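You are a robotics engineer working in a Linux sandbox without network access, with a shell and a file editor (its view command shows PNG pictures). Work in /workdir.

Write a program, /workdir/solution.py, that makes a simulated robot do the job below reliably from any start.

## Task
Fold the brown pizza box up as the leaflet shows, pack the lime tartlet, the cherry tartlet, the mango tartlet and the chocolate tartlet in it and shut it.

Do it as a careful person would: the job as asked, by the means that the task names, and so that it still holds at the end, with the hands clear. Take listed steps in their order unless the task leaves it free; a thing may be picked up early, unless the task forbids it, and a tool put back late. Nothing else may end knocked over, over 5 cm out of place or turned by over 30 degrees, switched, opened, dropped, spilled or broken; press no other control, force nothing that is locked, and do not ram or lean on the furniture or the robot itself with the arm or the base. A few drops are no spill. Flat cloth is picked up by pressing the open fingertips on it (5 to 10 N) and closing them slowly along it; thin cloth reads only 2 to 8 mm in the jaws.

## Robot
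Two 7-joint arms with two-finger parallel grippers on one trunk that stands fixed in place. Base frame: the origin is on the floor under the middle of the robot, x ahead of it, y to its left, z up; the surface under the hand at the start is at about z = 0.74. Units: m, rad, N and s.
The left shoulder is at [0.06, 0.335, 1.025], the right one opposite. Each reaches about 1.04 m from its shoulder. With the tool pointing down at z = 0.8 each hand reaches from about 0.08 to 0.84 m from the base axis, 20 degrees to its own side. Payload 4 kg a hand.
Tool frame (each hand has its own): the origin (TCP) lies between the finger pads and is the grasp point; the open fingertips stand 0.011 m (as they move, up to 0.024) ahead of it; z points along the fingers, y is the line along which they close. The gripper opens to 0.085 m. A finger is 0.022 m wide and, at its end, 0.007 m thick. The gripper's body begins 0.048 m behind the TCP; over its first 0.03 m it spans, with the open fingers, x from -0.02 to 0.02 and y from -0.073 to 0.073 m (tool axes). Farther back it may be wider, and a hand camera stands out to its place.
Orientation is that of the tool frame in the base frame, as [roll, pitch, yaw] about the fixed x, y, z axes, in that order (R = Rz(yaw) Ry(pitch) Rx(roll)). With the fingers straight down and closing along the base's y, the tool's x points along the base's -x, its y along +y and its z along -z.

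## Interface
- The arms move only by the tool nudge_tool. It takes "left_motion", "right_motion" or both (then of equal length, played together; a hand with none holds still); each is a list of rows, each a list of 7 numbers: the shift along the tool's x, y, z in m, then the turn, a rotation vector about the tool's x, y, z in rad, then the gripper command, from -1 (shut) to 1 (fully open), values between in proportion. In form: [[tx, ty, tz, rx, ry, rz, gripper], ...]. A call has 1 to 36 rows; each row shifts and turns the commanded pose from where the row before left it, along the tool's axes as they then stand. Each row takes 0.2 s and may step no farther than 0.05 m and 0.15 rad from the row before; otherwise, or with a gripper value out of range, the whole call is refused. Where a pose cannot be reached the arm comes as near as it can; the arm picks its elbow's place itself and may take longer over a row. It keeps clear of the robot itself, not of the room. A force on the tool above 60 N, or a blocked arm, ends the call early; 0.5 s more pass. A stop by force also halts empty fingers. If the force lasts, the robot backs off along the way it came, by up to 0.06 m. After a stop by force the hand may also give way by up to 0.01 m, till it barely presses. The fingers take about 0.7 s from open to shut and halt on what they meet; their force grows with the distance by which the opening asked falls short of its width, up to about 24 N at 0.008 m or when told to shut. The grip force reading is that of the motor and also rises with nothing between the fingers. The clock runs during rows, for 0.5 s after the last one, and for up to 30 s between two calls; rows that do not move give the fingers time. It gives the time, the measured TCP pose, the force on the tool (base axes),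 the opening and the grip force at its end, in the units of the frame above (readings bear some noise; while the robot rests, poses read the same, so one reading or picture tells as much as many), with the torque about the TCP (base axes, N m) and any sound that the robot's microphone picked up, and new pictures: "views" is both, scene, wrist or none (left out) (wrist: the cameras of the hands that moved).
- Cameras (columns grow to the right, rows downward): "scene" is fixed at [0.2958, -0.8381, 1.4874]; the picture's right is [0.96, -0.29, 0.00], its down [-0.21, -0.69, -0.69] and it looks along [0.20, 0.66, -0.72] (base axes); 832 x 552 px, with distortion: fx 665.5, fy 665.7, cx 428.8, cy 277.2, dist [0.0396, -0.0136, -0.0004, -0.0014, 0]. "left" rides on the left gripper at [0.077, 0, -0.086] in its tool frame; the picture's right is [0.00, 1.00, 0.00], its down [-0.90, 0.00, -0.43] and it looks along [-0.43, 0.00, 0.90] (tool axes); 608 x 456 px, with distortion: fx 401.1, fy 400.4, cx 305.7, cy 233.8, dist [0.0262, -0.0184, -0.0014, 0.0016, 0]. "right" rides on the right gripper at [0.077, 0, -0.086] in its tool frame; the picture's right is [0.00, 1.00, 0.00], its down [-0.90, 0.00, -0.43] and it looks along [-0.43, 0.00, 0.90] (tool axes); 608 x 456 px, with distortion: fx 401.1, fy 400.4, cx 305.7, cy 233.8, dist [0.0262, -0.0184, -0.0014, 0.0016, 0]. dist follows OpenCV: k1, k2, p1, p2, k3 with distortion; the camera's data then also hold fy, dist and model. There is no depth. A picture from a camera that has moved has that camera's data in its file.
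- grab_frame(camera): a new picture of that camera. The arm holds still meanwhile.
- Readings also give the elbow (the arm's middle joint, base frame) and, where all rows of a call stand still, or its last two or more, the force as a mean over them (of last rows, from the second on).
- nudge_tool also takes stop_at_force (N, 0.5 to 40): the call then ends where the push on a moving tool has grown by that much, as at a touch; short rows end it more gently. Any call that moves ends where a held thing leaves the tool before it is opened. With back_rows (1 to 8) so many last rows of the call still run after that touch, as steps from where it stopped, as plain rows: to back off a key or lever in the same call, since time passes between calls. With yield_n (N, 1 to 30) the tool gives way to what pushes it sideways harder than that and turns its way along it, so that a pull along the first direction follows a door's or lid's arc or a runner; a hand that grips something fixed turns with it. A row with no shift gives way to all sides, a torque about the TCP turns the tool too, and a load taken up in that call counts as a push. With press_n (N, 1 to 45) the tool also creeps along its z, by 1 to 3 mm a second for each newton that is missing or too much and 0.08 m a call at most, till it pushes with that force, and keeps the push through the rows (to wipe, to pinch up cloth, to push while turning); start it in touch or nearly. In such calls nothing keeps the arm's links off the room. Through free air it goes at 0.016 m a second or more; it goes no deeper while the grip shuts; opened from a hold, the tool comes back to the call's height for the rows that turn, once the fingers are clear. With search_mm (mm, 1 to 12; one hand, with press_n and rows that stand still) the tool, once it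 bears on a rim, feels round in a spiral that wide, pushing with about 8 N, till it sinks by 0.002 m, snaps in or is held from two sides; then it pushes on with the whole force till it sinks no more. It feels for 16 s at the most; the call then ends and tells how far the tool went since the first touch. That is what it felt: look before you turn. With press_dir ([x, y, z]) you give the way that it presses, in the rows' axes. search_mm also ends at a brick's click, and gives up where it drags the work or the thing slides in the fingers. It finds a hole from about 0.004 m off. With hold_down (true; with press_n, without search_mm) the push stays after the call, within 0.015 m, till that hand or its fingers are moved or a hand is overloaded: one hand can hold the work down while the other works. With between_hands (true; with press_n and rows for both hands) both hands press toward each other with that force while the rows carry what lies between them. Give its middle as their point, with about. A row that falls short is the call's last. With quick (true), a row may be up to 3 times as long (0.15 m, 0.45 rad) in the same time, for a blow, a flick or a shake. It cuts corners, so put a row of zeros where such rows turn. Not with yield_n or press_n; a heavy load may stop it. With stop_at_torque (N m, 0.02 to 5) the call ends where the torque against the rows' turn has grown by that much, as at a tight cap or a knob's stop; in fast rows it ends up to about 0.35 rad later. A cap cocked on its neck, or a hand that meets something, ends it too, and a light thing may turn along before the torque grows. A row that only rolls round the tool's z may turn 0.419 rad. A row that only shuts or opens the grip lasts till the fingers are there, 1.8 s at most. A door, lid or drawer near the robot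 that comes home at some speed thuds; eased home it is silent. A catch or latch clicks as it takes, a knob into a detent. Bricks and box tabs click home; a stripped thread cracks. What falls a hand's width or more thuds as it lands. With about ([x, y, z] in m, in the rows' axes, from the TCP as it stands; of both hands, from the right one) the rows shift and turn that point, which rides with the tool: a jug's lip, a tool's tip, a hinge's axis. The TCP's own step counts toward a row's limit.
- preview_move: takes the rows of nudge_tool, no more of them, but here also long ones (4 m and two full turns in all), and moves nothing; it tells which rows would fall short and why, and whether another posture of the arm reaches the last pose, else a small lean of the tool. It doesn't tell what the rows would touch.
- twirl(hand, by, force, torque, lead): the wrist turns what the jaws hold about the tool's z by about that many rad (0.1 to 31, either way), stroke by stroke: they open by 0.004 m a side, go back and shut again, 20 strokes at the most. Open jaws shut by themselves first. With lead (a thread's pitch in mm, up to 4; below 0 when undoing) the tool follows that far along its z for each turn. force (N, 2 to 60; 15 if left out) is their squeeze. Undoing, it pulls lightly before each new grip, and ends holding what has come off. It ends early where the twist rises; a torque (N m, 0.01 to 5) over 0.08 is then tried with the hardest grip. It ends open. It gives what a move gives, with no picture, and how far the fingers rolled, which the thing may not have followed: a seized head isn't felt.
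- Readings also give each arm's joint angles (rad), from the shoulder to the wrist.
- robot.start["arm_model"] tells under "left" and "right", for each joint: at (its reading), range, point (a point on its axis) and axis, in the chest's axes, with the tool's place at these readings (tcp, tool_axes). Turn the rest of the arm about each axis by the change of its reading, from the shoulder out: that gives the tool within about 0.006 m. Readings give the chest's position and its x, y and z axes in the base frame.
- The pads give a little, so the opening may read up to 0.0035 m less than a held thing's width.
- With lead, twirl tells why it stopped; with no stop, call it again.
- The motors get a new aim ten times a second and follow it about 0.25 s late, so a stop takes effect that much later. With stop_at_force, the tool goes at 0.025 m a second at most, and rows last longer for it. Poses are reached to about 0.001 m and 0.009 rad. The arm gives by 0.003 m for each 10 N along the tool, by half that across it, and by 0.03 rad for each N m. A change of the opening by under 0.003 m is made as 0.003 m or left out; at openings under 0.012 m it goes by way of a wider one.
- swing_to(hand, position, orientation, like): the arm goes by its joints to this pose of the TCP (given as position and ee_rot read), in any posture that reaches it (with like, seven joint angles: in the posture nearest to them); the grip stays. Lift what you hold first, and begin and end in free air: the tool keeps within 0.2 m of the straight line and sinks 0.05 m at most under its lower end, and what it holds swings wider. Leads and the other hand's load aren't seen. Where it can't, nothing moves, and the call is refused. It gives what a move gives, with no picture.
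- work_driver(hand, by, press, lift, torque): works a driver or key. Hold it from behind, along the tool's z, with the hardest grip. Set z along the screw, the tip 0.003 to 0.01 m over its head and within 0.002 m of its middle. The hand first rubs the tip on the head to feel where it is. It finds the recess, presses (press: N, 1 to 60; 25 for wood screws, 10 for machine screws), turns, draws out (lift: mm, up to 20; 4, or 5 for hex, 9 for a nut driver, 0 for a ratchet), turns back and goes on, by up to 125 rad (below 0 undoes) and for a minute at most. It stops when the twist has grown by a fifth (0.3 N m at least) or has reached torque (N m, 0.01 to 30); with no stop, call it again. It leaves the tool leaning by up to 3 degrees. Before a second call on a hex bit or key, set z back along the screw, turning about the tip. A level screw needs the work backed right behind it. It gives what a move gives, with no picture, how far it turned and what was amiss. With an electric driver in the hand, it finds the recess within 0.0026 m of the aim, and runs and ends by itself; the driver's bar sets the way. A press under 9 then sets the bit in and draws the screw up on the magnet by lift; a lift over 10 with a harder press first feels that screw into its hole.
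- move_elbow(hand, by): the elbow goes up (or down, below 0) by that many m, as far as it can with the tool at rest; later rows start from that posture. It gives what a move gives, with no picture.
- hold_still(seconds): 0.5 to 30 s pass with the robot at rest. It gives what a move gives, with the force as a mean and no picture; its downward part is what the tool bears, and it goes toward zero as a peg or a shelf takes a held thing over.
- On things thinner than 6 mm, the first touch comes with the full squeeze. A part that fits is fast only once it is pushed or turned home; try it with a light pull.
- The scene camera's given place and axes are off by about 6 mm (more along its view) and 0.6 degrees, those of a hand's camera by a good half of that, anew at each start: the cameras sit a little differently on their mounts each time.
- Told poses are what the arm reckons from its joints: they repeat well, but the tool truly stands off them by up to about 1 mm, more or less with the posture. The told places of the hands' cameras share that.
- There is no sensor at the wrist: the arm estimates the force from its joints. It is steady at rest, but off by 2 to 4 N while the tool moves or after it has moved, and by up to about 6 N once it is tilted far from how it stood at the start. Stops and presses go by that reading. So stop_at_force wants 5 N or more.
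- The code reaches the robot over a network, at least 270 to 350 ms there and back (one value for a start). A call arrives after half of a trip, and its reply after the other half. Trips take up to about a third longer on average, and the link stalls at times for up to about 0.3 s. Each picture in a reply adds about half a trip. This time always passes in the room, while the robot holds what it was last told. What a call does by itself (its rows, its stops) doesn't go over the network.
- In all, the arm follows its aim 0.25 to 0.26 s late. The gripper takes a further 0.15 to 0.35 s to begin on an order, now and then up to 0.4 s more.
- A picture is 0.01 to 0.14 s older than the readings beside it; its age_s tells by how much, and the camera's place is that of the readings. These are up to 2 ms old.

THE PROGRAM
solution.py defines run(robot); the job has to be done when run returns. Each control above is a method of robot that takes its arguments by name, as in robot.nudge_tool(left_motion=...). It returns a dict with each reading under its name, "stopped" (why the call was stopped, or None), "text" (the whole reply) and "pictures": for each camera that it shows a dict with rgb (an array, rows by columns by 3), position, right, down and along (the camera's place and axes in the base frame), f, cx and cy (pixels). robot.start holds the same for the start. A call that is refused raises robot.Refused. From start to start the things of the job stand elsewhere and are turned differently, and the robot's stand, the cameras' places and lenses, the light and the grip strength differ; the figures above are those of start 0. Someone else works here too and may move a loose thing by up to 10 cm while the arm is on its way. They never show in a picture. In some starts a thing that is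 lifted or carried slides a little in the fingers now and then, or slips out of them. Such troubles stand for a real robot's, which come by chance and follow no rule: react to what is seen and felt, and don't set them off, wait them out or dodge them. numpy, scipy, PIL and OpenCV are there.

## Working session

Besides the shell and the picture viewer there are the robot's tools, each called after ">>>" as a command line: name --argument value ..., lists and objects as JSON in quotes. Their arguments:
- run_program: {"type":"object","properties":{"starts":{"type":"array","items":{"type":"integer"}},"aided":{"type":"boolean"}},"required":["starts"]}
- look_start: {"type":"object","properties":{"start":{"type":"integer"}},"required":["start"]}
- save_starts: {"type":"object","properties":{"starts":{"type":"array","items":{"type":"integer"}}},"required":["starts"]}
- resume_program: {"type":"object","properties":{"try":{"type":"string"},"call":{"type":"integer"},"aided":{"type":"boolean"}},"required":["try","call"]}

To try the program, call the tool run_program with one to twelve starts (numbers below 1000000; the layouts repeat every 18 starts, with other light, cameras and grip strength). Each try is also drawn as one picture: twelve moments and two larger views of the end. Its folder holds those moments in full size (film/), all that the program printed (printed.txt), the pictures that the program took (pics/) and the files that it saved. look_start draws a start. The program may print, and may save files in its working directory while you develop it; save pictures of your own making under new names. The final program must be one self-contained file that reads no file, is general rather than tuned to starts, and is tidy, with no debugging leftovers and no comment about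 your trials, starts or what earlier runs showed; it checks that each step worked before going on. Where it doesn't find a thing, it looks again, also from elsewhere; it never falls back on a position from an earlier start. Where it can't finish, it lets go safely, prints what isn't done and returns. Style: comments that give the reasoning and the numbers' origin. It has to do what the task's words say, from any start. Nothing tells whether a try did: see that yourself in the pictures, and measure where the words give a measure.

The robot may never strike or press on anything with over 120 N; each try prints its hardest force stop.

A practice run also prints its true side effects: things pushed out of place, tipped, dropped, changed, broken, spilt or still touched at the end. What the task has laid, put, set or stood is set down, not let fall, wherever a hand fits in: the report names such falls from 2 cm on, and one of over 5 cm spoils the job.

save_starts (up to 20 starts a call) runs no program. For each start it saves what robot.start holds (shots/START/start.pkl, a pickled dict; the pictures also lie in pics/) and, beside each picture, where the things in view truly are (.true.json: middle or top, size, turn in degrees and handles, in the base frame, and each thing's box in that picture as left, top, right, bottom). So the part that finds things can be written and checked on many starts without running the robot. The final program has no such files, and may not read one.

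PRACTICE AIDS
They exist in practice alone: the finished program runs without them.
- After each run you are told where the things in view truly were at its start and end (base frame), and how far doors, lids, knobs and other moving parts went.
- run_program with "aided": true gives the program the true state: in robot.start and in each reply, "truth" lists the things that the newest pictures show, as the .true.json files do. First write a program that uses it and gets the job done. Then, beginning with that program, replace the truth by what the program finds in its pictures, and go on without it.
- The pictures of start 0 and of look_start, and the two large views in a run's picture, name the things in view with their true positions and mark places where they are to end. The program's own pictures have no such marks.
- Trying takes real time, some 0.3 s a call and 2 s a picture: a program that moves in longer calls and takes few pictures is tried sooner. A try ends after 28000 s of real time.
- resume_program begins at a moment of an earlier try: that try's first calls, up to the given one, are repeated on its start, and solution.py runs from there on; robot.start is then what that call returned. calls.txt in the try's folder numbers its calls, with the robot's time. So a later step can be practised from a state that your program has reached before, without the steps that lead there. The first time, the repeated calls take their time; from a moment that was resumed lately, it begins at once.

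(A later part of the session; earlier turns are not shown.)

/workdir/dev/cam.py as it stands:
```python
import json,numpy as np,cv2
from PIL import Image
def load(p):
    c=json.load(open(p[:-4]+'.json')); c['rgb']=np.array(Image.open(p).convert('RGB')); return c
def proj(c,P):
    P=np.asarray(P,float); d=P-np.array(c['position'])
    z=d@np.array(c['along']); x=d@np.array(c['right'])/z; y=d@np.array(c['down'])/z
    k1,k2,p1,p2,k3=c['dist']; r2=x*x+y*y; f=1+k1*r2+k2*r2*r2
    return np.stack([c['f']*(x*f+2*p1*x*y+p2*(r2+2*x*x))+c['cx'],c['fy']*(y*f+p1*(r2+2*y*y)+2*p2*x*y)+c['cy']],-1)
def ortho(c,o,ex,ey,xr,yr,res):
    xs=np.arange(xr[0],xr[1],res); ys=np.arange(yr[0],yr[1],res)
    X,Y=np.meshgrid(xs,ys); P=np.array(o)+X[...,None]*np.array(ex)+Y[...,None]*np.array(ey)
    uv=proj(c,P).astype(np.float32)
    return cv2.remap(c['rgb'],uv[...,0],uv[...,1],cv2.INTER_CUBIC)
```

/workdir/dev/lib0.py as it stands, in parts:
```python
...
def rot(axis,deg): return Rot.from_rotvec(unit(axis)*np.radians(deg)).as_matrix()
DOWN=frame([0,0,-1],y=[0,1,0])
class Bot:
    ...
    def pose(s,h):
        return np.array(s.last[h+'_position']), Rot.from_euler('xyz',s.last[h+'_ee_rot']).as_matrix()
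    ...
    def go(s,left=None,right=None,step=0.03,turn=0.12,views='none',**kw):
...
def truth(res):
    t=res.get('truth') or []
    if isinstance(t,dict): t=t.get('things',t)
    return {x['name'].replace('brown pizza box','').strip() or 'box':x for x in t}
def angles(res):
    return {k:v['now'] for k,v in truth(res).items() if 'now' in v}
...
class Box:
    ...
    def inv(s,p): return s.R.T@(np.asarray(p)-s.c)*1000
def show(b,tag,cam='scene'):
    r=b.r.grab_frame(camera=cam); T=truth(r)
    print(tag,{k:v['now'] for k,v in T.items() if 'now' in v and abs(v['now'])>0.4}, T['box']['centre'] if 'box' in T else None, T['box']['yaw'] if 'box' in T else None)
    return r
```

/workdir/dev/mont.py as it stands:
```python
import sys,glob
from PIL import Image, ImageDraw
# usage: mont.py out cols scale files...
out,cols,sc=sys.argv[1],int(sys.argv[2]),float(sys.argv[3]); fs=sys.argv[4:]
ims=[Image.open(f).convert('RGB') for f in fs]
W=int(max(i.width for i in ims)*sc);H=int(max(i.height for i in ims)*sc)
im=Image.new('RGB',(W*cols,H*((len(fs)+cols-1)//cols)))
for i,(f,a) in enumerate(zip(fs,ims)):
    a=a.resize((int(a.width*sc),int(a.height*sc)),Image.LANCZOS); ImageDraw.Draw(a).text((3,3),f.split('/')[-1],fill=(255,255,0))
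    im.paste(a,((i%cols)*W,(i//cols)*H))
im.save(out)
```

>>> run_program --starts '[1]' --aided true

```text
start 1: the program ran to its end; ended at 30 s after 20 calls; force stops 0; side effects: pie box is still touched; picture: runs/009_start1/film.png
truly, at the start (base frame, m): brown pizza box middle [0.507, -0.097, 0.741], turned 6.0 degrees; lime tartlet middle [0.431, 0.328, 0.755], turned 153.0 degrees; brown pizza box inside top [0.507, -0.095, 0.743], turned 6.0 degrees; cherry tartlet middle [0.34, -0.35, 0.755], turned 63.0 degrees; mango tartlet middle [0.617, 0.35, 0.755], turned -73.0 degrees; chocolate tartlet middle [0.653, -0.421, 0.755], turned 80.0 degrees; brown pizza box front wall middle [0.52, -0.215, 0.741], turned to -0.0 degrees (shut 90.0, open 0.0); brown pizza box wall top middle [0.522, -0.239, 0.741], turned to 0.0 degrees (shut 90.0, open 0.0); brown pizza box inner wall middle [0.525, -0.264, 0.741], turned to 0.0 degrees (shut 90.0, open 0.0); brown pizza box left front ear middle [0.407, -0.228, 0.741], turned to -0.0 degrees (shut 90.0, open 0.0); brown pizza box right front ear middle [0.632, -0.205, 0.741], turned to -0.0 degrees (shut 90.0, open 0.0); brown pizza box left side middle [0.395, -0.109, 0.741], turned to 0.0 degrees (shut 90.0, open 0.0); brown pizza box right side middle [0.62, -0.085, 0.741], turned to 0.0 degrees (shut 90.0, open 0.0); brown pizza box lid middle [0.483, 0.133, 0.741], turned to 0.0 degrees (shut 90.0, open 0.0); brown pizza box left lid wing middle [0.38, 0.125, 0.741], turned to 0.0 degrees (shut 90.0, open 0.0); brown pizza box lid flap middle [0.472, 0.241, 0.741], turned to 0.0 degrees (shut 90.0, open 0.0)
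truly, at the end (base frame, m): brown pizza box middle [0.512, -0.098, 0.741], turned 6.0 degrees; lime tartlet middle [0.431, 0.328, 0.755], turned 153.0 degrees; brown pizza box inside top [0.511, -0.096, 0.743], turned 6.0 degrees; cherry tartlet middle [0.34, -0.35, 0.755], turned 63.0 degrees; mango tartlet middle [0.617, 0.35, 0.755], turned -73.0 degrees; chocolate tartlet middle [0.653, -0.421, 0.755], turned 80.0 degrees; brown pizza box left side middle [0.399, -0.11, 0.742], turned to 1.3 degrees (shut 90.0, open 0.0); brown pizza box right side middle [0.624, -0.086, 0.741], turned to 0.0 degrees (shut 90.0, open 0.0); brown pizza box front wall middle [0.524, -0.216, 0.742], turned to 0.1 degrees (shut 90.0, open 0.0); brown pizza box back wall middle [0.499, 0.02, 0.741], turned to 0.1 degrees (shut 90.0, open 0.0); brown pizza box left back ear middle [0.387, 0.007, 0.742], turned to 0.1 degrees (shut 90.0, open 0.0); brown pizza box wall top middle [0.527, -0.24, 0.742], turned to -0.0 degrees (shut 90.0, open 0.0); brown pizza box left front ear middle [0.412, -0.23, 0.742], turned to 0.0 degrees (shut 90.0, open 0.0); brown pizza box right back ear middle [0.611, 0.031, 0.742], turned to 0.1 degrees (shut 90.0, open 0.0); brown pizza box right front ear middle [0.637, -0.205, 0.742], turned to 0.1 degrees (shut 90.0, open 0.0); brown pizza box inner wall middle [0.53, -0.265, 0.742], turned to -0.0 degrees (shut 90.0, open 0.0)
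truly, parts that move: brown pizza box front wall turns from 90 (shut) to 0 (open) degrees: -0 at the start, -0 to 0.1 on the way, 0.1 at the end; brown pizza box wall top turns from 90 (shut) to 0 (open) degrees: 0 at the start, 0 to 0 on the way, -0 at the end; brown pizza box inner wall turns from 90 (shut) to 0 (open) degrees: 0 at the start, 0 to 0 on the way, -0 at the end; brown pizza box left front ear turns from 90 (shut) to 0 (open) degrees: -0 at the start, -0 to -0 on the way, 0 at the end; brown pizza box right front ear turns from 90 (shut) to 0 (open) degrees: -0 at the start, -0 to 0.1 on the way, 0.1 at the end; brown pizza box left side turns from 90 (shut) to 0 (open) degrees: 0 at the start, 0 to 2.6 on the way, 1.3 at the end; brown pizza box right side turns from 90 (shut) to 0 (open) degrees: 0 at the start, 0 to 0 on the way, 0 at the end; brown pizza box lid turns from 90 (shut) to 0 (open) degrees: 0 at the start, 0 to 0 on the way, 0 at the end
down | l p[ 0.5167 -0.0967  0.7525] e[-0.2 -0.7 13.5] a0.1 F[-4.9, 4.7, 19.8] gap0.0855 | r p[ 0.3554 -0.1127  0.764 ] e[-0.4  0.2  0. ] a0.1 F[0.2, -2.6, -0.2] gap0.0
x-145 [-145.5    0.4   24.3] [-0.5  0.4  0.3] [-1.4 -0.5  0.7] L [ 9.8 -0.8 12.5]
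x-141 [-143.3   -0.5   24.5] [-2.3 -0.5  0.5] [-3.2 -0.2  1.5] L [11.4 -1.8 12.4]
x-137 [-141.6   -0.5   23.9] [-4.6 -0.5 -0.1] [-7.6 -0.6  1.9] L [12.9 -1.9 12.4]
a2 [-141.4   -0.3   24.8] [-4.4 -0.3 -0.7] [-7.2 -0.4 -1.2] L [13.  -1.8 12.4]
a4 [-141.4   -0.5   25.4] [-4.5 -0.5 -1.6] [-6.8  0.  -1. ] L [13.1 -1.8 12.4]
 {'left side': 1.9} [0.511, -0.098, 0.741] 6.0
a6 [-141.1   -0.6   27.1] [-4.4 -0.6 -1.4] [-6.3 -0.5 -2. ] L [13.2 -1.8 12.4]
a8 [-136.8   -0.3   30. ] [-0.2 -0.3 -0. ] [-1.7 -0.  -0.7] L [13.3 -1.8 12.4]
 {'left side': 1.3} [0.512, -0.098, 0.741] 6.0
a10 [-137.    -0.1   31.3] [-0.6 -0.1 -0.2] [-0.8 -0.9 -0.4] L [13.3 -1.8 12.4]
a15 [-135.7    0.5   35.2] [-0.2  0.5 -0. ] [-0.4 -0.7  0.5] L [13.3 -1.8 12.4]
a20 [-134.4   -0.2   38.9] [ 0.  -0.2  0.1] [-1.  -0.7 -0.1] L [13.3 -1.8 12.4]
 {'left side': 1.3} [0.512, -0.098, 0.741] 6.0
a30 [-131.7   -0.2   45.9] [-0.5 -0.2  0.3] [-0.8 -0.5  0. ] L [13.3 -1.8 12.4]
a40 [-126.9   -0.    51.6] [-0.  -0.  -0.2] [-0.3 -1.  -1.6] L [13.3 -1.8 12.4]
 {'left side': 1.3} [0.512, -0.098, 0.741] 6.0
released {'left side': 1.3} [0.512, -0.098, 0.741] 6.0
```

```bash
cd /workdir; ls runs/009_start1/pics/*.png; python3 dev/mont.py /tmp/a.png 2 1.0 runs/009_start1/pics/00[12]_left.png runs/009_start1/film/0[57]*.png
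```

```text
runs/009_start1/pics/000_left.png
runs/009_start1/pics/000_right.png
runs/009_start1/pics/000_scene.png
runs/009_start1/pics/010_left.png
runs/009_start1/pics/014_left.png
runs/009_start1/pics/019_left.png
runs/009_start1/pics/022_left.png
runs/009_start1/pics/025_scene.pngTraceback (most recent call last):
  File "/workdir/dev/mont.py", line 5, in <module>
    ims=[Image.open(f).convert('RGB') for f in fs]
         ~~~~~~~~~~^^^
    fp = builtins.open(filename, "rb")
FileNotFoundError: [Errno 2] No such file or directory: 'runs/009_start1/pics/00[12]_left.png'
```

View /tmp/a.png

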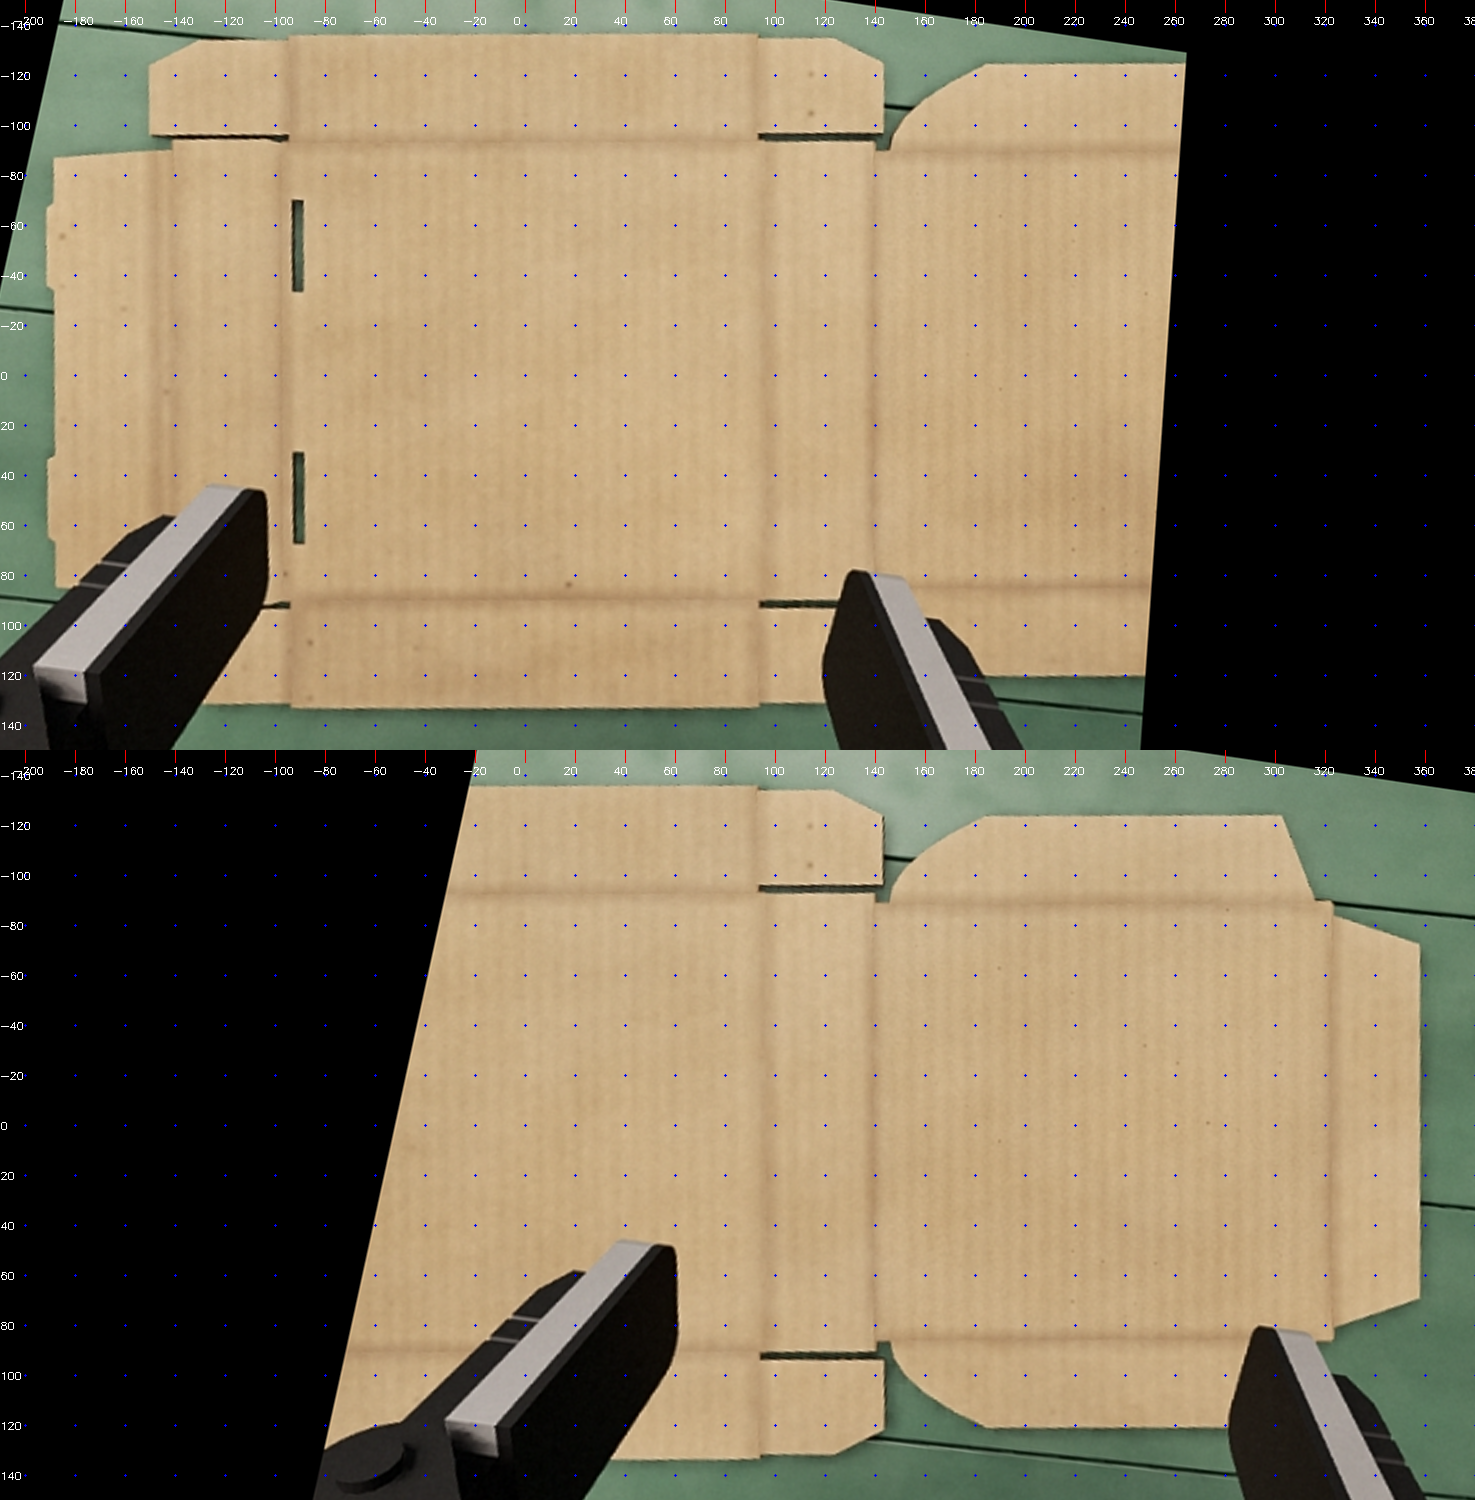

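```bash
cd /workdir; python3 dev/mont.py /tmp/c.png 2 0.9 runs/009_start1/pics/01[04]_left.png
```

```text
(no output)
```

View /tmp/c.png

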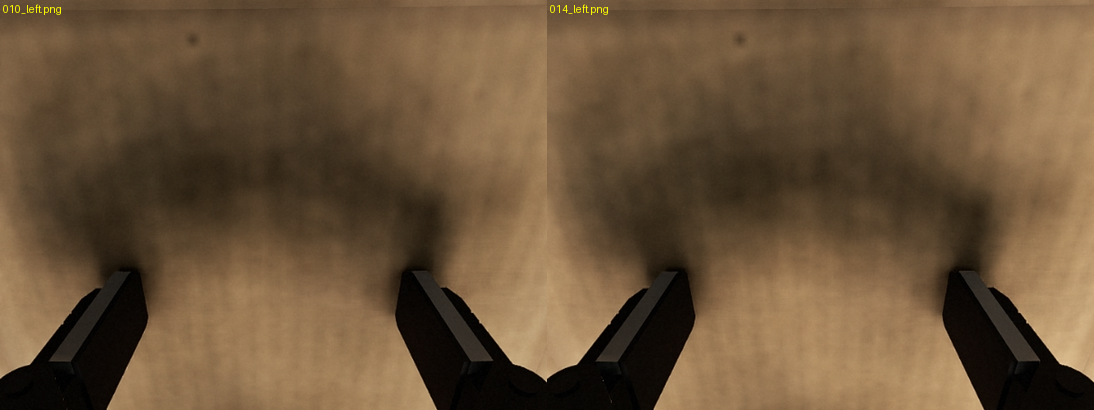

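```bash
cd /workdir/dev; python3 -c "
from cam import *
ims=[]
res=0.003
for i in range(18):
    c=load(f'../shots/{i}/pics/000_scene.png')
    im=ortho(c,[0,0,0.74],[0,-1,0],[-1,0,0],(-0.75,0.75),(-1.1,-0.2),res)
    for x in np.arange(0.2,1.1,0.1):
        v=int((1.1-x)/res); cv2.line(im,(0,v),(8,v),(255,0,0)); cv2.putText(im,'%.1f'%x,(10,v+3),0,0.35,(255,255,0))
        for y in np.arange(-0.7,0.71,0.1): cv2.circle(im,(int((0.75-y)/res),v),1,(255,0,0),-1)
    cv2.putText(im,str(i),(450,20),0,0.7,(255,255,0),2)
    ims.append(im)
Image.fromarray(np.vstack([np.hstack(ims[j*3:j*3+3]) for j in range(6)])).save('/tmp/a.png')
"
```

```text
(no output)
```

View /tmp/a.png

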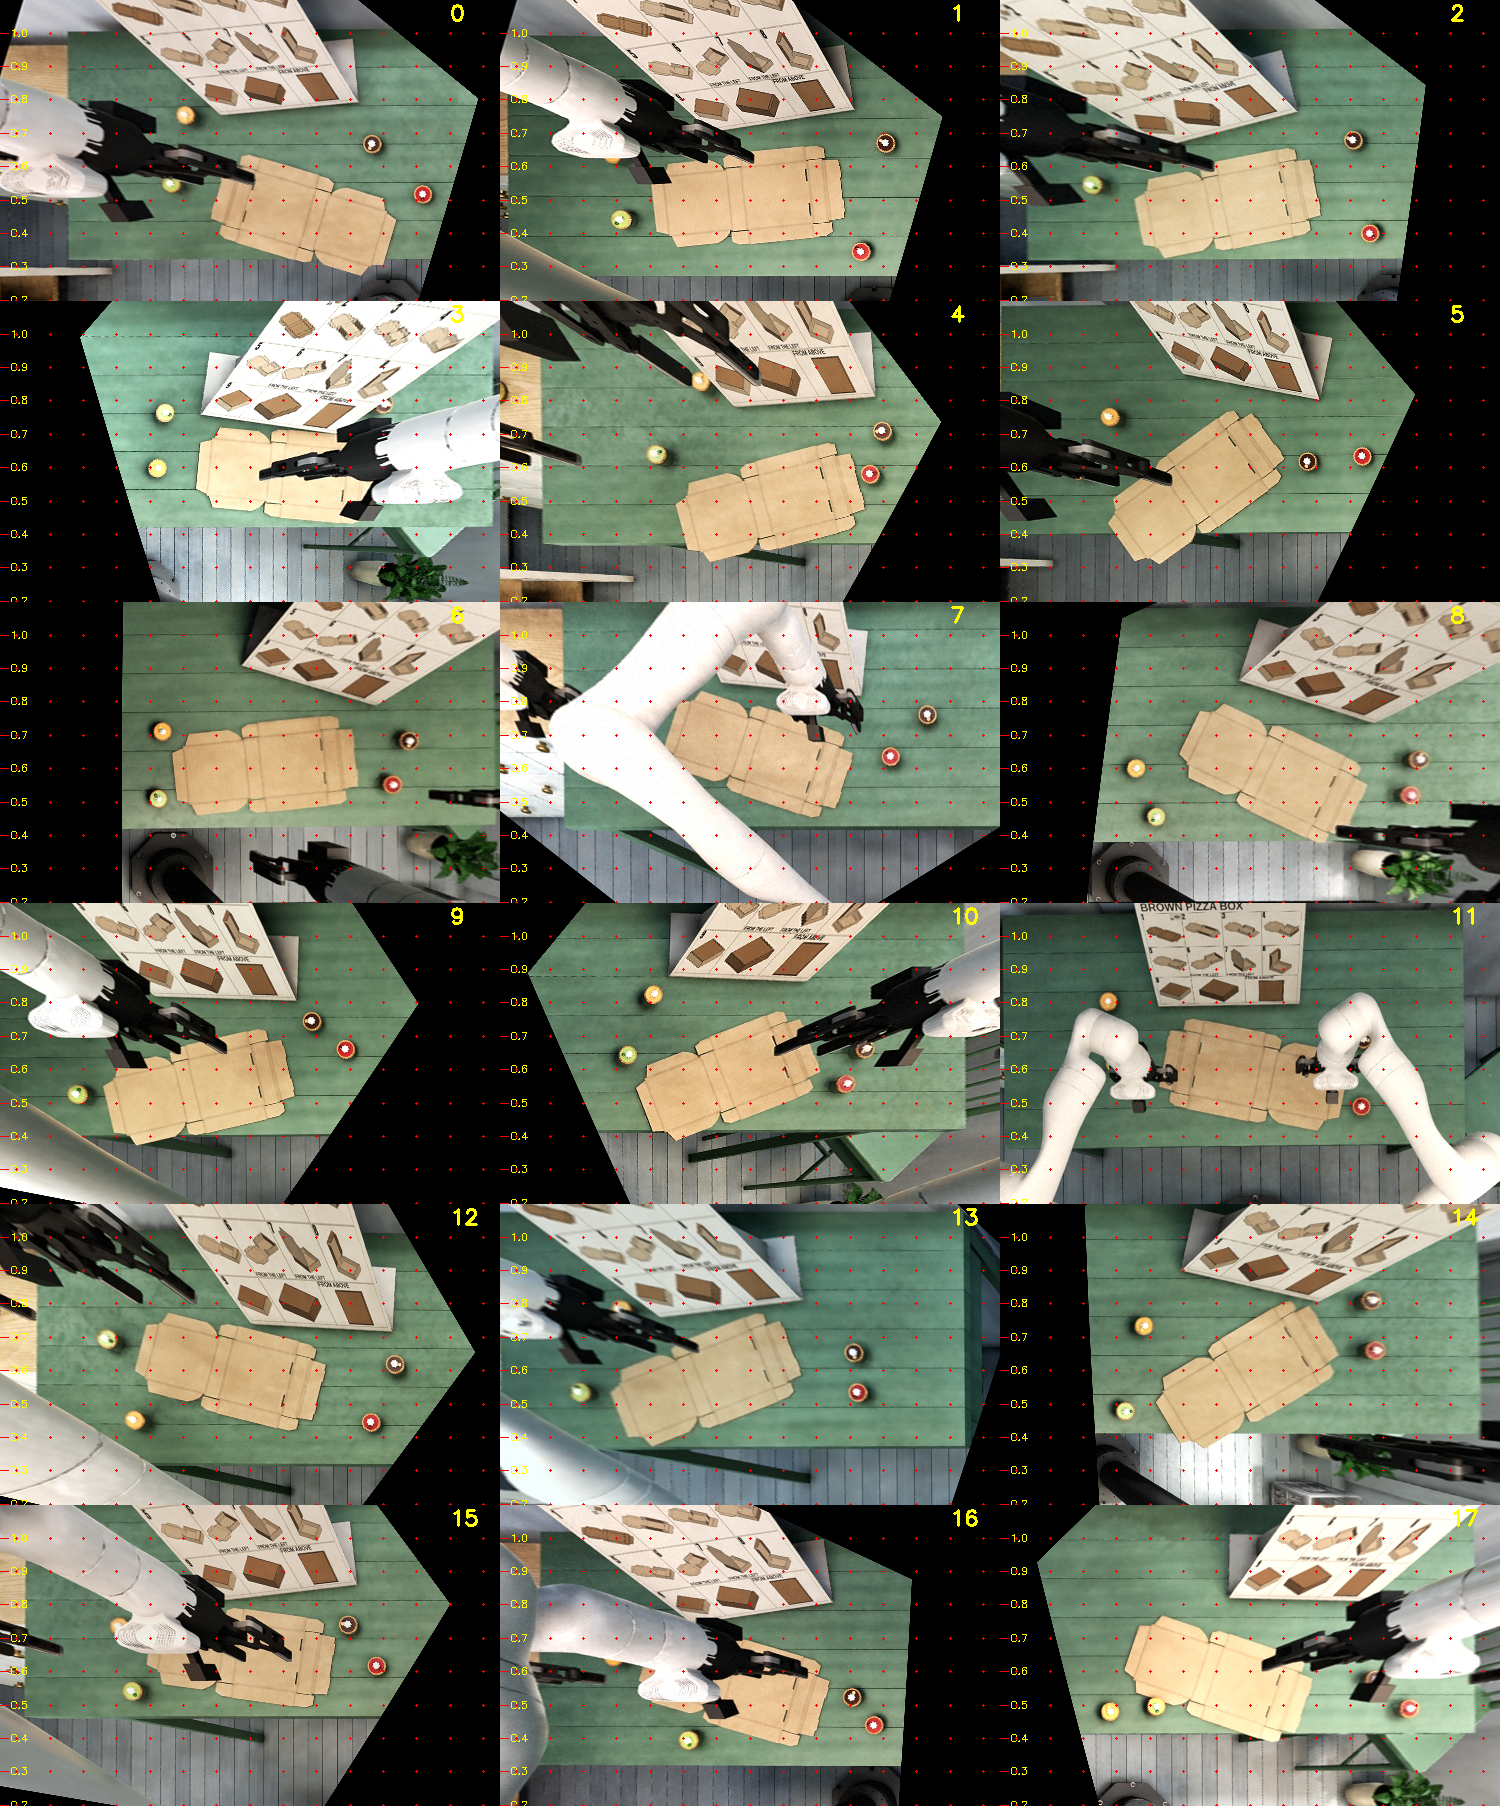

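```bash
cd /workdir/dev; cat > e3.py <<'EOF'
def tiplen(g): return 24.0 if g<1 else 12.7 if g>84 else None
def run(robot):
    b=Bot(robot); B=Box(truth(robot.start)); TIP=24
    RL=B.R@rot([0,0,1],180)@DOWN
    def rep(tag):
        p=B.inv(b.pose('right')[0]); c=B.inv(b.cmd['right'][0]); F=B.R.T@np.array(b.last['right_ft_force'])
        print(tag,np.round(p,1),np.round(p-c,1),np.round(F,1), 'L',np.round(B.inv(b.pose('left')[0]),1))
    r=b.go(left=[(B(45,100,220),B.R@rot([0,0,1],90)@DOWN),(B(45,0,120),RL),(B(45,0,11+10),)],right=[(B(-170,0,120),B.R@rot([0,0,1],-90)@DOWN,0.085)])
    r=b.go(left=[(B(45,0,11-14),)],step=0.002); b.rep('down')
    # right: open, closing along box x, leaning outward by tilt; the outer finger's inner tip edge is the hook
    for tilt,push in [(6,7),(6,10)]:
        R=rot(B.ey,-tilt)@B.R@rot([0,0,1],-90)@DOWN
        s=-1 if (R[:,1]@B.ex)>0 else 1
        hook=R@np.array([0,s*42.6,10.3])/1000
        low=7*np.sin(np.radians(tilt))
        P=lambda x,z:B(x,0,z+low)-hook
        b.go(right=[(P(-145,15),R)]); b.go(right=[(P(-145,-2),R)],step=0.001,stop_at_force=5); rep('table')
        z0=B.inv(b.pose('right')[0]+hook)[2]-low; print('z0',z0,'F',b.last['right_ft_force'])
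        b.go(right=[(P(-140,z0),),(P(-134.7+push,z0),),(None,),(None,)],step=0.002); rep('pushed')
        b.go(right=[(P(-134.7+push+43.3*(1-np.cos(t)),z0+43.3*np.sin(t)),) for t in np.radians([3,6,10,15,20,25])]); rep('lifted')
        show(b,'')
        b.go(right=[(P(-150,25),)],step=0.01); show(b,'released')
        if angles(b.r.grab_frame(camera='scene')).get('left side',0)>5: break
EOF
cat lib0.py e3.py > ../solution.py
```

```text
(no output)
```

>>> run_program --starts '[1]' --aided true

```text
start 1: the program ran to its end; ended at 39 s after 18 calls; force stops 0; side effects: pie box is still touched; picture: runs/010_start1/film.png
truly, at the start (base frame, m): brown pizza box middle [0.507, -0.097, 0.741], turned 6.0 degrees; lime tartlet middle [0.431, 0.328, 0.755], turned 153.0 degrees; brown pizza box inside top [0.507, -0.095, 0.743], turned 6.0 degrees; cherry tartlet middle [0.34, -0.35, 0.755], turned 63.0 degrees; mango tartlet middle [0.617, 0.35, 0.755], turned -73.0 degrees; chocolate tartlet middle [0.653, -0.421, 0.755], turned 80.0 degrees; brown pizza box front wall middle [0.52, -0.215, 0.741], turned to -0.0 degrees (shut 90.0, open 0.0); brown pizza box wall top middle [0.522, -0.239, 0.741], turned to 0.0 degrees (shut 90.0, open 0.0); brown pizza box inner wall middle [0.525, -0.264, 0.741], turned to 0.0 degrees (shut 90.0, open 0.0); brown pizza box left front ear middle [0.407, -0.228, 0.741], turned to -0.0 degrees (shut 90.0, open 0.0); brown pizza box right front ear middle [0.632, -0.205, 0.741], turned to -0.0 degrees (shut 90.0, open 0.0); brown pizza box left side middle [0.395, -0.109, 0.741], turned to 0.0 degrees (shut 90.0, open 0.0); brown pizza box right side middle [0.62, -0.085, 0.741], turned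 to 0.0 degrees (shut 90.0, open 0.0); brown pizza box lid middle [0.483, 0.133, 0.741], turned to 0.0 degrees (shut 90.0, open 0.0); brown pizza box left lid wing middle [0.38, 0.125, 0.741], turned to 0.0 degrees (shut 90.0, open 0.0); brown pizza box lid flap middle [0.472, 0.241, 0.741], turned to 0.0 degrees (shut 90.0, open 0.0)
truly, at the end (base frame, m): brown pizza box middle [0.508, -0.098, 0.741], turned 6.0 degrees; lime tartlet middle [0.431, 0.328, 0.755], turned 153.0 degrees; brown pizza box inside top [0.508, -0.096, 0.743], turned 6.0 degrees; cherry tartlet middle [0.34, -0.35, 0.755], turned 63.0 degrees; mango tartlet middle [0.617, 0.35, 0.755], turned -73.0 degrees; chocolate tartlet middle [0.653, -0.421, 0.755], turned 80.0 degrees; brown pizza box left side middle [0.396, -0.109, 0.741], turned to 0.0 degrees (shut 90.0, open 0.0); brown pizza box right side middle [0.621, -0.086, 0.741], turned to 0.1 degrees (shut 90.0, open 0.0); brown pizza box left back ear middle [0.384, 0.008, 0.742], turned to 0.1 degrees (shut 90.0, open 0.0); brown pizza box front wall middle [0.521, -0.215, 0.742], turned to 0.0 degrees (shut 90.0, open 0.0); brown pizza box left front ear middle [0.408, -0.229, 0.742], turned to 0.0 degrees (shut 90.0, open 0.0); brown pizza box back wall middle [0.496, 0.02, 0.741], turned to 0.1 degrees (shut 90.0, open 0.0); brown pizza box right back ear middle [0.608, 0.031, 0.742], turned to 0.1 degrees (shut 90.0, open 0.0); brown pizza box right front ear middle [0.633, -0.206, 0.742], turned to 0.0 degrees (shut 90.0, open 0.0); brown pizza box wall top middle [0.523, -0.24, 0.742], turned to -0.0 degrees (shut 90.0, open 0.0); brown pizza box inner wall middle [0.526, -0.264, 0.742], turned to -0.0 degrees (shut 90.0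, open 0.0)
truly, parts that move: brown pizza box front wall turns from 90 (shut) to 0 (open) degrees: -0 at the start, -0 to -0 on the way, 0 at the end; brown pizza box wall top turns from 90 (shut) to 0 (open) degrees: 0 at the start, 0 to 0 on the way, -0 at the end; brown pizza box inner wall turns from 90 (shut) to 0 (open) degrees: 0 at the start, 0 to 0 on the way, -0 at the end; brown pizza box left front ear turns from 90 (shut) to 0 (open) degrees: -0 at the start, -0 to -0 on the way, 0 at the end; brown pizza box right front ear turns from 90 (shut) to 0 (open) degrees: -0 at the start, -0 to -0 on the way, 0 at the end; brown pizza box left side turns from 90 (shut) to 0 (open) degrees: 0 at the start, 0 to 0 on the way, 0 at the end; brown pizza box right side turns from 90 (shut) to 0 (open) degrees: 0 at the start, 0 to 0.1 on the way, 0.1 at the end; brown pizza box lid turns from 90 (shut) to 0 (open) degrees: 0 at the start, 0 to 0 on the way, 0 at the end
down | l p[ 0.5519 -0.0927  0.7526] e[ 0.1 -0.4 15.6] a0.2 F[-4.8, 5.5, 20.0] gap0.0855 | r p[ 0.3378 -0.1149  0.8602] e[-0.1 -0.1  0.2] a0.2 F[-0.2, -1.3, 0.1] gap0.0852
table [-103.9    0.3   15.6] [-0.2  0.3  2.2] [ 0.2 -1.   2.5] L [45.3 -0.6 12.5]
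z0 0.17181269963124557 F [0.3, -1.0, 2.5]
pushed [-88.4   0.3  17.6] [-2.   0.3  2. ] [-4.2 -0.8  4.6] L [45.4 -0.7 12.5]
lifted [-82.8   0.1  34.5] [-0.5  0.1  0.6] [-0.4 -0.5  0.6] L [45.4 -0.8 12.5]
 {} [0.508, -0.097, 0.741] 6.0
released {} [0.508, -0.097, 0.741] 6.0
table [-104.8    0.2   15.5] [-1.   0.2  2.1] [-0.  -1.1  2.3] L [45.5 -1.2 12.8]
z0 0.07181269963114556 F [0.1, -1.1, 2.3]
pushed [-85.6   0.   17.8] [-2.2  0.   2.3] [-4.1 -0.4  4.6] L [45.5 -1.2 12.8]
lifted [-80.1   0.7  35.5] [-0.7  0.7  1.7] [-1.  -1.7 -0.3] L [45.6 -1.3 12.8]
 {} [0.508, -0.098, 0.741] 6.0
released {} [0.508, -0.098, 0.741] 6.0
```

```bash
cd /workdir/dev; cat > e4.py <<'EOF'
def run(robot):
    b=Bot(robot); B=Box(truth(robot.start)); TIP=24
    RL=B.R@rot([0,0,1],180)@DOWN
    def rep(tag):
        p=B.inv(b.pose('right')[0]); c=B.inv(b.cmd['right'][0]); F=B.R.T@np.array(b.last['right_ft_force'])
        print(tag,np.round(p,1),np.round(p-c,1),np.round(F,1), 'L',np.round(B.inv(b.pose('left')[0]),1))
    r=b.go(left=[(B(45,100,220),B.R@rot([0,0,1],90)@DOWN),(B(45,50,120),RL),(B(45,50,11+10),)],right=[(B(-190,-100,200),DOWN,0.0)])
    r=b.go(left=[(B(45,50,12.7-4),)],step=0.002); b.rep('down')
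    B.c[0]=0.425+0.085; B.R=np.eye(3); B.ex,B.ey,B.ez=np.eye(3); RL=rot([0,0,1],180)@DOWN
    b.go(left=[(B(45,50,12.7-4),RL)],step=0.005,turn=0.02); b.rep('dragged')
    b.go(left=[(B(45,50,30),),(B(60,0,30),),(B(60,0,12.7-8),)],step=0.005)
    B=Box(truth(show(b,'dragged')))
    R=rot(B.ey,-45)@B.R@rot([0,0,1],-90)@DOWN
    # contact point on the finger's upper face, 8 mm from the tip
    s=1 if R[2,1]>0 else -1
    hook=R@np.array([0,s*7,24-2])/1000
    def P(a,r=36): 
        t=np.radians(a); return B(-91.4-r*np.cos(t)-1.3*np.sin(t),0,1.3+r*np.sin(t)-1.3*np.cos(t))-hook
    b.go(right=[(B(-160,0,60)-hook,R),(B(-150,0,-10)-hook,),(P(-12),)]); rep('under')
    for a in [5,15,30,45,60]:
        b.go(right=[(P(x),) for x in np.linspace(-12,a,10)]+[(None,)]*2); rep(f'a{a}'); show(b,' held')
        b.go(right=[(P(x),) for x in np.linspace(a,-12,6)]); show(b,' free')
EOF
cat lib0.py e4.py > ../solution.py
```

```text
(no output)
```

>>> run_program --starts '[6]' --aided true

```text
start 6: the program ran to its end; ended at 56 s after 26 calls; force stops 0; side effects: pie box is still touched; picture: runs/011_start6/film.png
truly, at the start (base frame, m): brown pizza box middle [0.609, -0.133, 0.741], turned 5.0 degrees; lime tartlet middle [0.512, 0.276, 0.755], turned 56.0 degrees; brown pizza box inside top [0.609, -0.131, 0.743], turned 5.0 degrees; cherry tartlet middle [0.546, -0.415, 0.755], turned -139.0 degrees; mango tartlet middle [0.709, 0.263, 0.755], turned 47.0 degrees; chocolate tartlet middle [0.675, -0.465, 0.755], turned -177.0 degrees; brown pizza box left front ear middle [0.508, -0.263, 0.741], turned to 0.0 degrees (shut 90.0, open 0.0); brown pizza box inner wall middle [0.625, -0.3, 0.741], turned to 0.0 degrees (shut 90.0, open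 0.0); brown pizza box wall top middle [0.623, -0.276, 0.741], turned to 0.0 degrees (shut 90.0, open 0.0); brown pizza box front wall middle [0.62, -0.251, 0.741], turned to -0.0 degrees (shut 90.0, open 0.0); brown pizza box left side middle [0.497, -0.144, 0.741], turned to 0.0 degrees (shut 90.0, open 0.0); brown pizza box right front ear middle [0.733, -0.242, 0.741], turned to 0.0 degrees (shut 90.0, open 0.0); brown pizza box left lid wing middle [0.484, 0.091, 0.741], turned to 0.0 degrees (shut 90.0, open 0.0); brown pizza box lid middle [0.588, 0.097, 0.741], turned to 0.0 degrees (shut 90.0, open 0.0); brown pizza box lid flap middle [0.578, 0.205, 0.741], turned to 0.0 degrees (shut 90.0, open 0.0); brown pizza box right side middle [0.722, -0.122, 0.741], turned to 0.0 degrees (shut 90.0, open 0.0)
truly, at the end (base frame, m): brown pizza box middle [0.539, -0.138, 0.741], turned 2.0 degrees; lime tartlet middle [0.512, 0.276, 0.755], turned 56.0 degrees; brown pizza box inside top [0.539, -0.136, 0.743], turned 2.0 degrees; mango tartlet middle [0.709, 0.263, 0.755], turned 47.0 degrees; chocolate tartlet middle [0.675, -0.465, 0.755], turned -177.0 degrees; brown pizza box right side middle [0.652, -0.133, 0.742], turned to 0.1 degrees (shut 90.0, open 0.0); brown pizza box back wall middle [0.534, -0.02, 0.741], turned to 0.0 degrees (shut 90.0, open 0.0); brown pizza box front wall middle [0.544, -0.256, 0.741], turned to 0.0 degrees (shut 90.0, open 0.0); brown pizza box left side middle [0.426, -0.143, 0.742], turned to 0.2 degrees (shut 90.0, open 0.0); brown pizza box right back ear middle [0.647, -0.016, 0.742], turned to 0.1 degrees (shut 90.0, open 0.0); brown pizza box right front ear middle [0.657, -0.254, 0.742], turned to 0.0 degrees (shut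 90.0, open 0.0); brown pizza box wall top middle [0.545, -0.281, 0.742], turned to -0.0 degrees (shut 90.0, open 0.0); brown pizza box left front ear middle [0.431, -0.263, 0.742], turned to -0.0 degrees (shut 90.0, open 0.0); brown pizza box inner wall middle [0.546, -0.305, 0.742], turned to -0.0 degrees (shut 90.0, open 0.0); brown pizza box left back ear middle [0.422, -0.025, 0.742], turned to 0.2 degrees (shut 90.0, open 0.0); brown pizza box lid middle [0.53, 0.093, 0.742], turned to -0.0 degrees (shut 90.0, open 0.0)
truly, parts that move: brown pizza box left front ear turns from 90 (shut) to 0 (open) degrees: 0 at the start, 0 to 0 on the way, -0 at the end; brown pizza box inner wall turns from 90 (shut) to 0 (open) degrees: 0 at the start, 0 to 0 on the way, -0 at the end; brown pizza box wall top turns from 90 (shut) to 0 (open) degrees: 0 at the start, 0 to 0 on the way, -0 at the end; brown pizza box front wall turns from 90 (shut) to 0 (open) degrees: -0 at the start, -0 to -0 on the way, 0 at the end; brown pizza box left side turns from 90 (shut) to 0 (open) degrees: 0 at the start, 0 to 0.2 on the way, 0.2 at the end; brown pizza box right front ear turns from 90 (shut) to 0 (open) degrees: 0 at the start, 0 to 0 on the way, 0 at the end; brown pizza box left lid wing turns from 90 (shut) to 0 (open) degrees: 0 at the start, 0 to 0 on the way, 0 at the end; brown pizza box lid turns from 90 (shut) to 0 (open) degrees: 0 at the start, 0 to 0 on the way, -0 at the end
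down | l p[ 0.6501 -0.0793  0.7541] e[ 0.6 -0.   5.4] a0.3 F[-0.4, 1.2, 5.7] gap0.0856 | r p[ 0.428  -0.2489  0.9402] e[-0.4  0.3  0.2] a0.2 F[1.5, -1.2, 0.7] gap0.0
dragged | l p[ 0.5582 -0.0828  0.7539] e[3.2 0.2 5.2] a0.6 F[3.7, 0.1, 6.0] gap0.0856 | r p[ 0.4281 -0.2489  0.9401] e[-0.3  0.3  0.1] a0.2 F[1.3, -0.8, 1.2] gap0.0
dragged {} [0.539, -0.138, 0.741] 2.0
under [-152.2  -45.8  127.1] [ -5.3 -45.8 123.9] [-0.8 -1.1  2.9] L [31.4  3.9 14. ]
a5 [-150.9  -42.9  137.2] [ -3.  -42.9 123.5] [-0.8 -0.9  0.7] L [31.5  3.8 14. ]
 held {} [0.539, -0.138, 0.741] 2.0
 free {} [0.539, -0.138, 0.741] 2.0
a15 [-149.1  -40.4  142. ] [ -2.1 -40.4 122. ] [-0.2 -1.1  0.5] L [31.5  3.7 14. ]
 held {} [0.539, -0.138, 0.741] 2.0
 free {} [0.539, -0.138, 0.741] 2.0
a30 [-145.   -35.9  149.4] [ -1.3 -35.9 120.6] [-1.7 -0.7  0.8] L [31.5  3.7 14. ]
 held {} [0.539, -0.138, 0.741] 2.0
 free {} [0.539, -0.138, 0.741] 2.0
a45 [-140.   -30.   155.3] [ -1.8 -30.  118.9] [-0.8 -0.6 -0.2] L [31.6  3.6 14. ]
 held {} [0.539, -0.138, 0.741] 2.0
 free {} [0.539, -0.138, 0.741] 2.0
a60 [-133.   -25.1  158.1] [ -1.9 -25.1 115.7] [-1.5 -0.2  2.4] L [31.5  3.3 14. ]
 held {} [0.539, -0.138, 0.741] 2.0
 free {} [0.539, -0.138, 0.741] 2.0
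```

```bash
cd /workdir; python3 dev/mont.py /tmp/c.png 2 0.8 runs/011_start6/film/0[37]*.png; cd dev; cat > kin.py <<'EOF'
import numpy as np,pickle
from scipy.spatial.transform import Rotation as Rot
def rodr(a,t):
    K=np.array([[0,-a[2],a[1]],[a[2],0,-a[0]],[-a[1],a[0],0]]); return np.eye(3)+np.sin(t)*K+(1-np.cos(t))*K@K
class Arm:
    def __init__(s,start,h):
        m=start['arm_model'][h]; s.at=np.array(m['at']); s.lim=np.array(m['range'])
        C=np.array(start['chest position']); s.pt=np.array(m['point'])+C; s.ax=np.array(m['axis']); s.ax/=np.linalg.norm(s.ax,axis=1)[:,None]
        s.tcp=np.array(m['tcp'])+C; s.R0=Rot.from_matrix(np.array(m['tool_axes']).T).as_matrix()
    def fk(s,q):
        R=np.eye(3); t=np.zeros(3); P=[];A=[]
        for p,a,d in zip(s.pt,s.ax,q-s.at):
            P.append(R@p+t); A.append(R@a); Q=rodr(a,d); t=t+R@(p-Q@p); R=R@Q
        return R@s.tcp+t,R@s.R0,np.array(P),np.array(A)
    def ik(s,p,R,q,n=60,margin=0.0):
        q=np.array(q,float)
        for i in range(n):
            c,C,P,A=s.fk(q); e=np.r_[p-c,0.3*Rot.from_matrix(R@C.T).as_rotvec()]
            if np.linalg.norm(e)<1e-4: break
            J=np.vstack([np.cross(A,c-P).T,0.3*A.T]); free=np.ones(7,bool)
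            for k in range(2):
                dq=(J*free).T@np.linalg.solve((J*free)@(J*free).T+1e-4*np.eye(6),e)
                bad=((q<=s.lim[:,0]+margin)&(dq<0))|((q>=s.lim[:,1]-margin)&(dq>0))
                if not bad.any(): break
                free&=~bad
            q=np.clip(q+dq*min(1,0.3/np.abs(dq).max()),s.lim[:,0]+margin,s.lim[:,1]-margin)
        return q,np.linalg.norm(e)
EOF
python3 -c "
from kin import *
from lib0 import *
st=pickle.load(open('../shots/6/start.pkl','rb'))
A=Arm(st,'right')
print(A.fk(np.array([0.068, 0.733, -0.656, 2.171, 0.911, 0.541, 1.824]))[:3])
rng=np.random.default_rng(0)
for tilt in [0,20,30,45]:
  for yaw in [-90,90,0,180]:
    R=rot([0,1,0],-tilt)@rot([0,0,1],yaw)@DOWN
    out=[]
    for k in range(40):
        q,e=A.ik(np.array([0.39,-0.138,0.75]),R,A.at+rng.normal(0,1.0,7)*(k>0))
        if e<1e-3: out.append((np.abs(q-A.at).sum(),q,A.fk(q)[2][3]))
    out.sort(key=lambda t:t[0]); print(tilt,yaw,len(out),*(out[0][1:] if out else []))
"
```

```text
(array([ 0.3573, -0.1524,  0.7638]), array([[-0.9944, -0.106 , -0.0022],
       [-0.106 ,  0.9944,  0.0002],
       [ 0.0021,  0.0004, -1.    ]]), array([[ 0.06  , -0.3299,  0.8965],
       [ 0.0604, -0.3353,  1.0249],
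       [ 0.2013, -0.3321,  1.1812],
       [ 0.3384, -0.3176,  1.3402],
       [ 0.3505, -0.2066,  1.1641],
       [ 0.3581, -0.1525,  1.0733],
       [ 0.3577, -0.1525,  0.9058]]))
0 -90 28 [ 0.2145  0.7409 -0.4379  2.0679  0.6757  0.4754  0.4042] [ 0.3367 -0.2756  1.3372]
0 90 36 [-0.1496  1.0391 -1.0744  2.0549  1.2434  0.9281  3.0543] [ 0.4145 -0.3921  1.2431]
0 0 34 [-0.1579  1.0538 -1.0943  2.0547  1.2555  0.9485  1.4751] [ 0.417  -0.3957  1.2379]
0 180 22 [-0.0783  0.9375 -0.9203  2.0571  1.1397  0.784  -1.5776] [ 0.3945 -0.364   1.278 ]
20 -90 28 [ 0.3062  0.7669 -0.5464  2.351  -1.262  -0.6142  2.1951] [ 0.3379 -0.2486  1.3302]
20 90 35 [-0.0428  1.1346 -1.169   2.3378  1.8044  1.2124  2.3895] [ 0.4381 -0.3553  1.2081]
20 0 38 [-0.0666  1.201  -1.2403  2.3373  1.8057  1.3036  0.8385] [ 0.4486 -0.3655  1.1827]
20 180 37 [0.8385 0.6765 0.1783 2.3683 2.5215 0.1982 3.0538] [ 0.2407 -0.137   1.3523]
30 -90 35 [ 0.2542  0.9808 -0.8151  2.4584 -1.1056 -1.124   1.9612] [ 0.3977 -0.2497  1.2629]
30 90 37 [ 0.1289  1.1445 -1.0504  2.4522  1.9892  1.3625  2.0762] [ 0.4387 -0.2894  1.204 ]
30 0 36 [ 0.1157  1.1689 -1.0795  2.4521  1.9855  1.396   0.5193] [ 0.4434 -0.2941  1.1948]
30 180 37 [ 0.8005  0.7572 -0.0366  2.4753  2.387   0.6051  3.0543] [ 0.2649 -0.1263  1.3308]
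45 -90 0
45 90 0
45 0 0
45 180 0/workdir/dev/kin.py:26: RuntimeWarning: divide by zero encountered in scalar divide
  q=np.clip(q+dq*min(1,0.3/np.abs(dq).max()),s.lim[:,0]+margin,s.lim[:,1]-margin)
```

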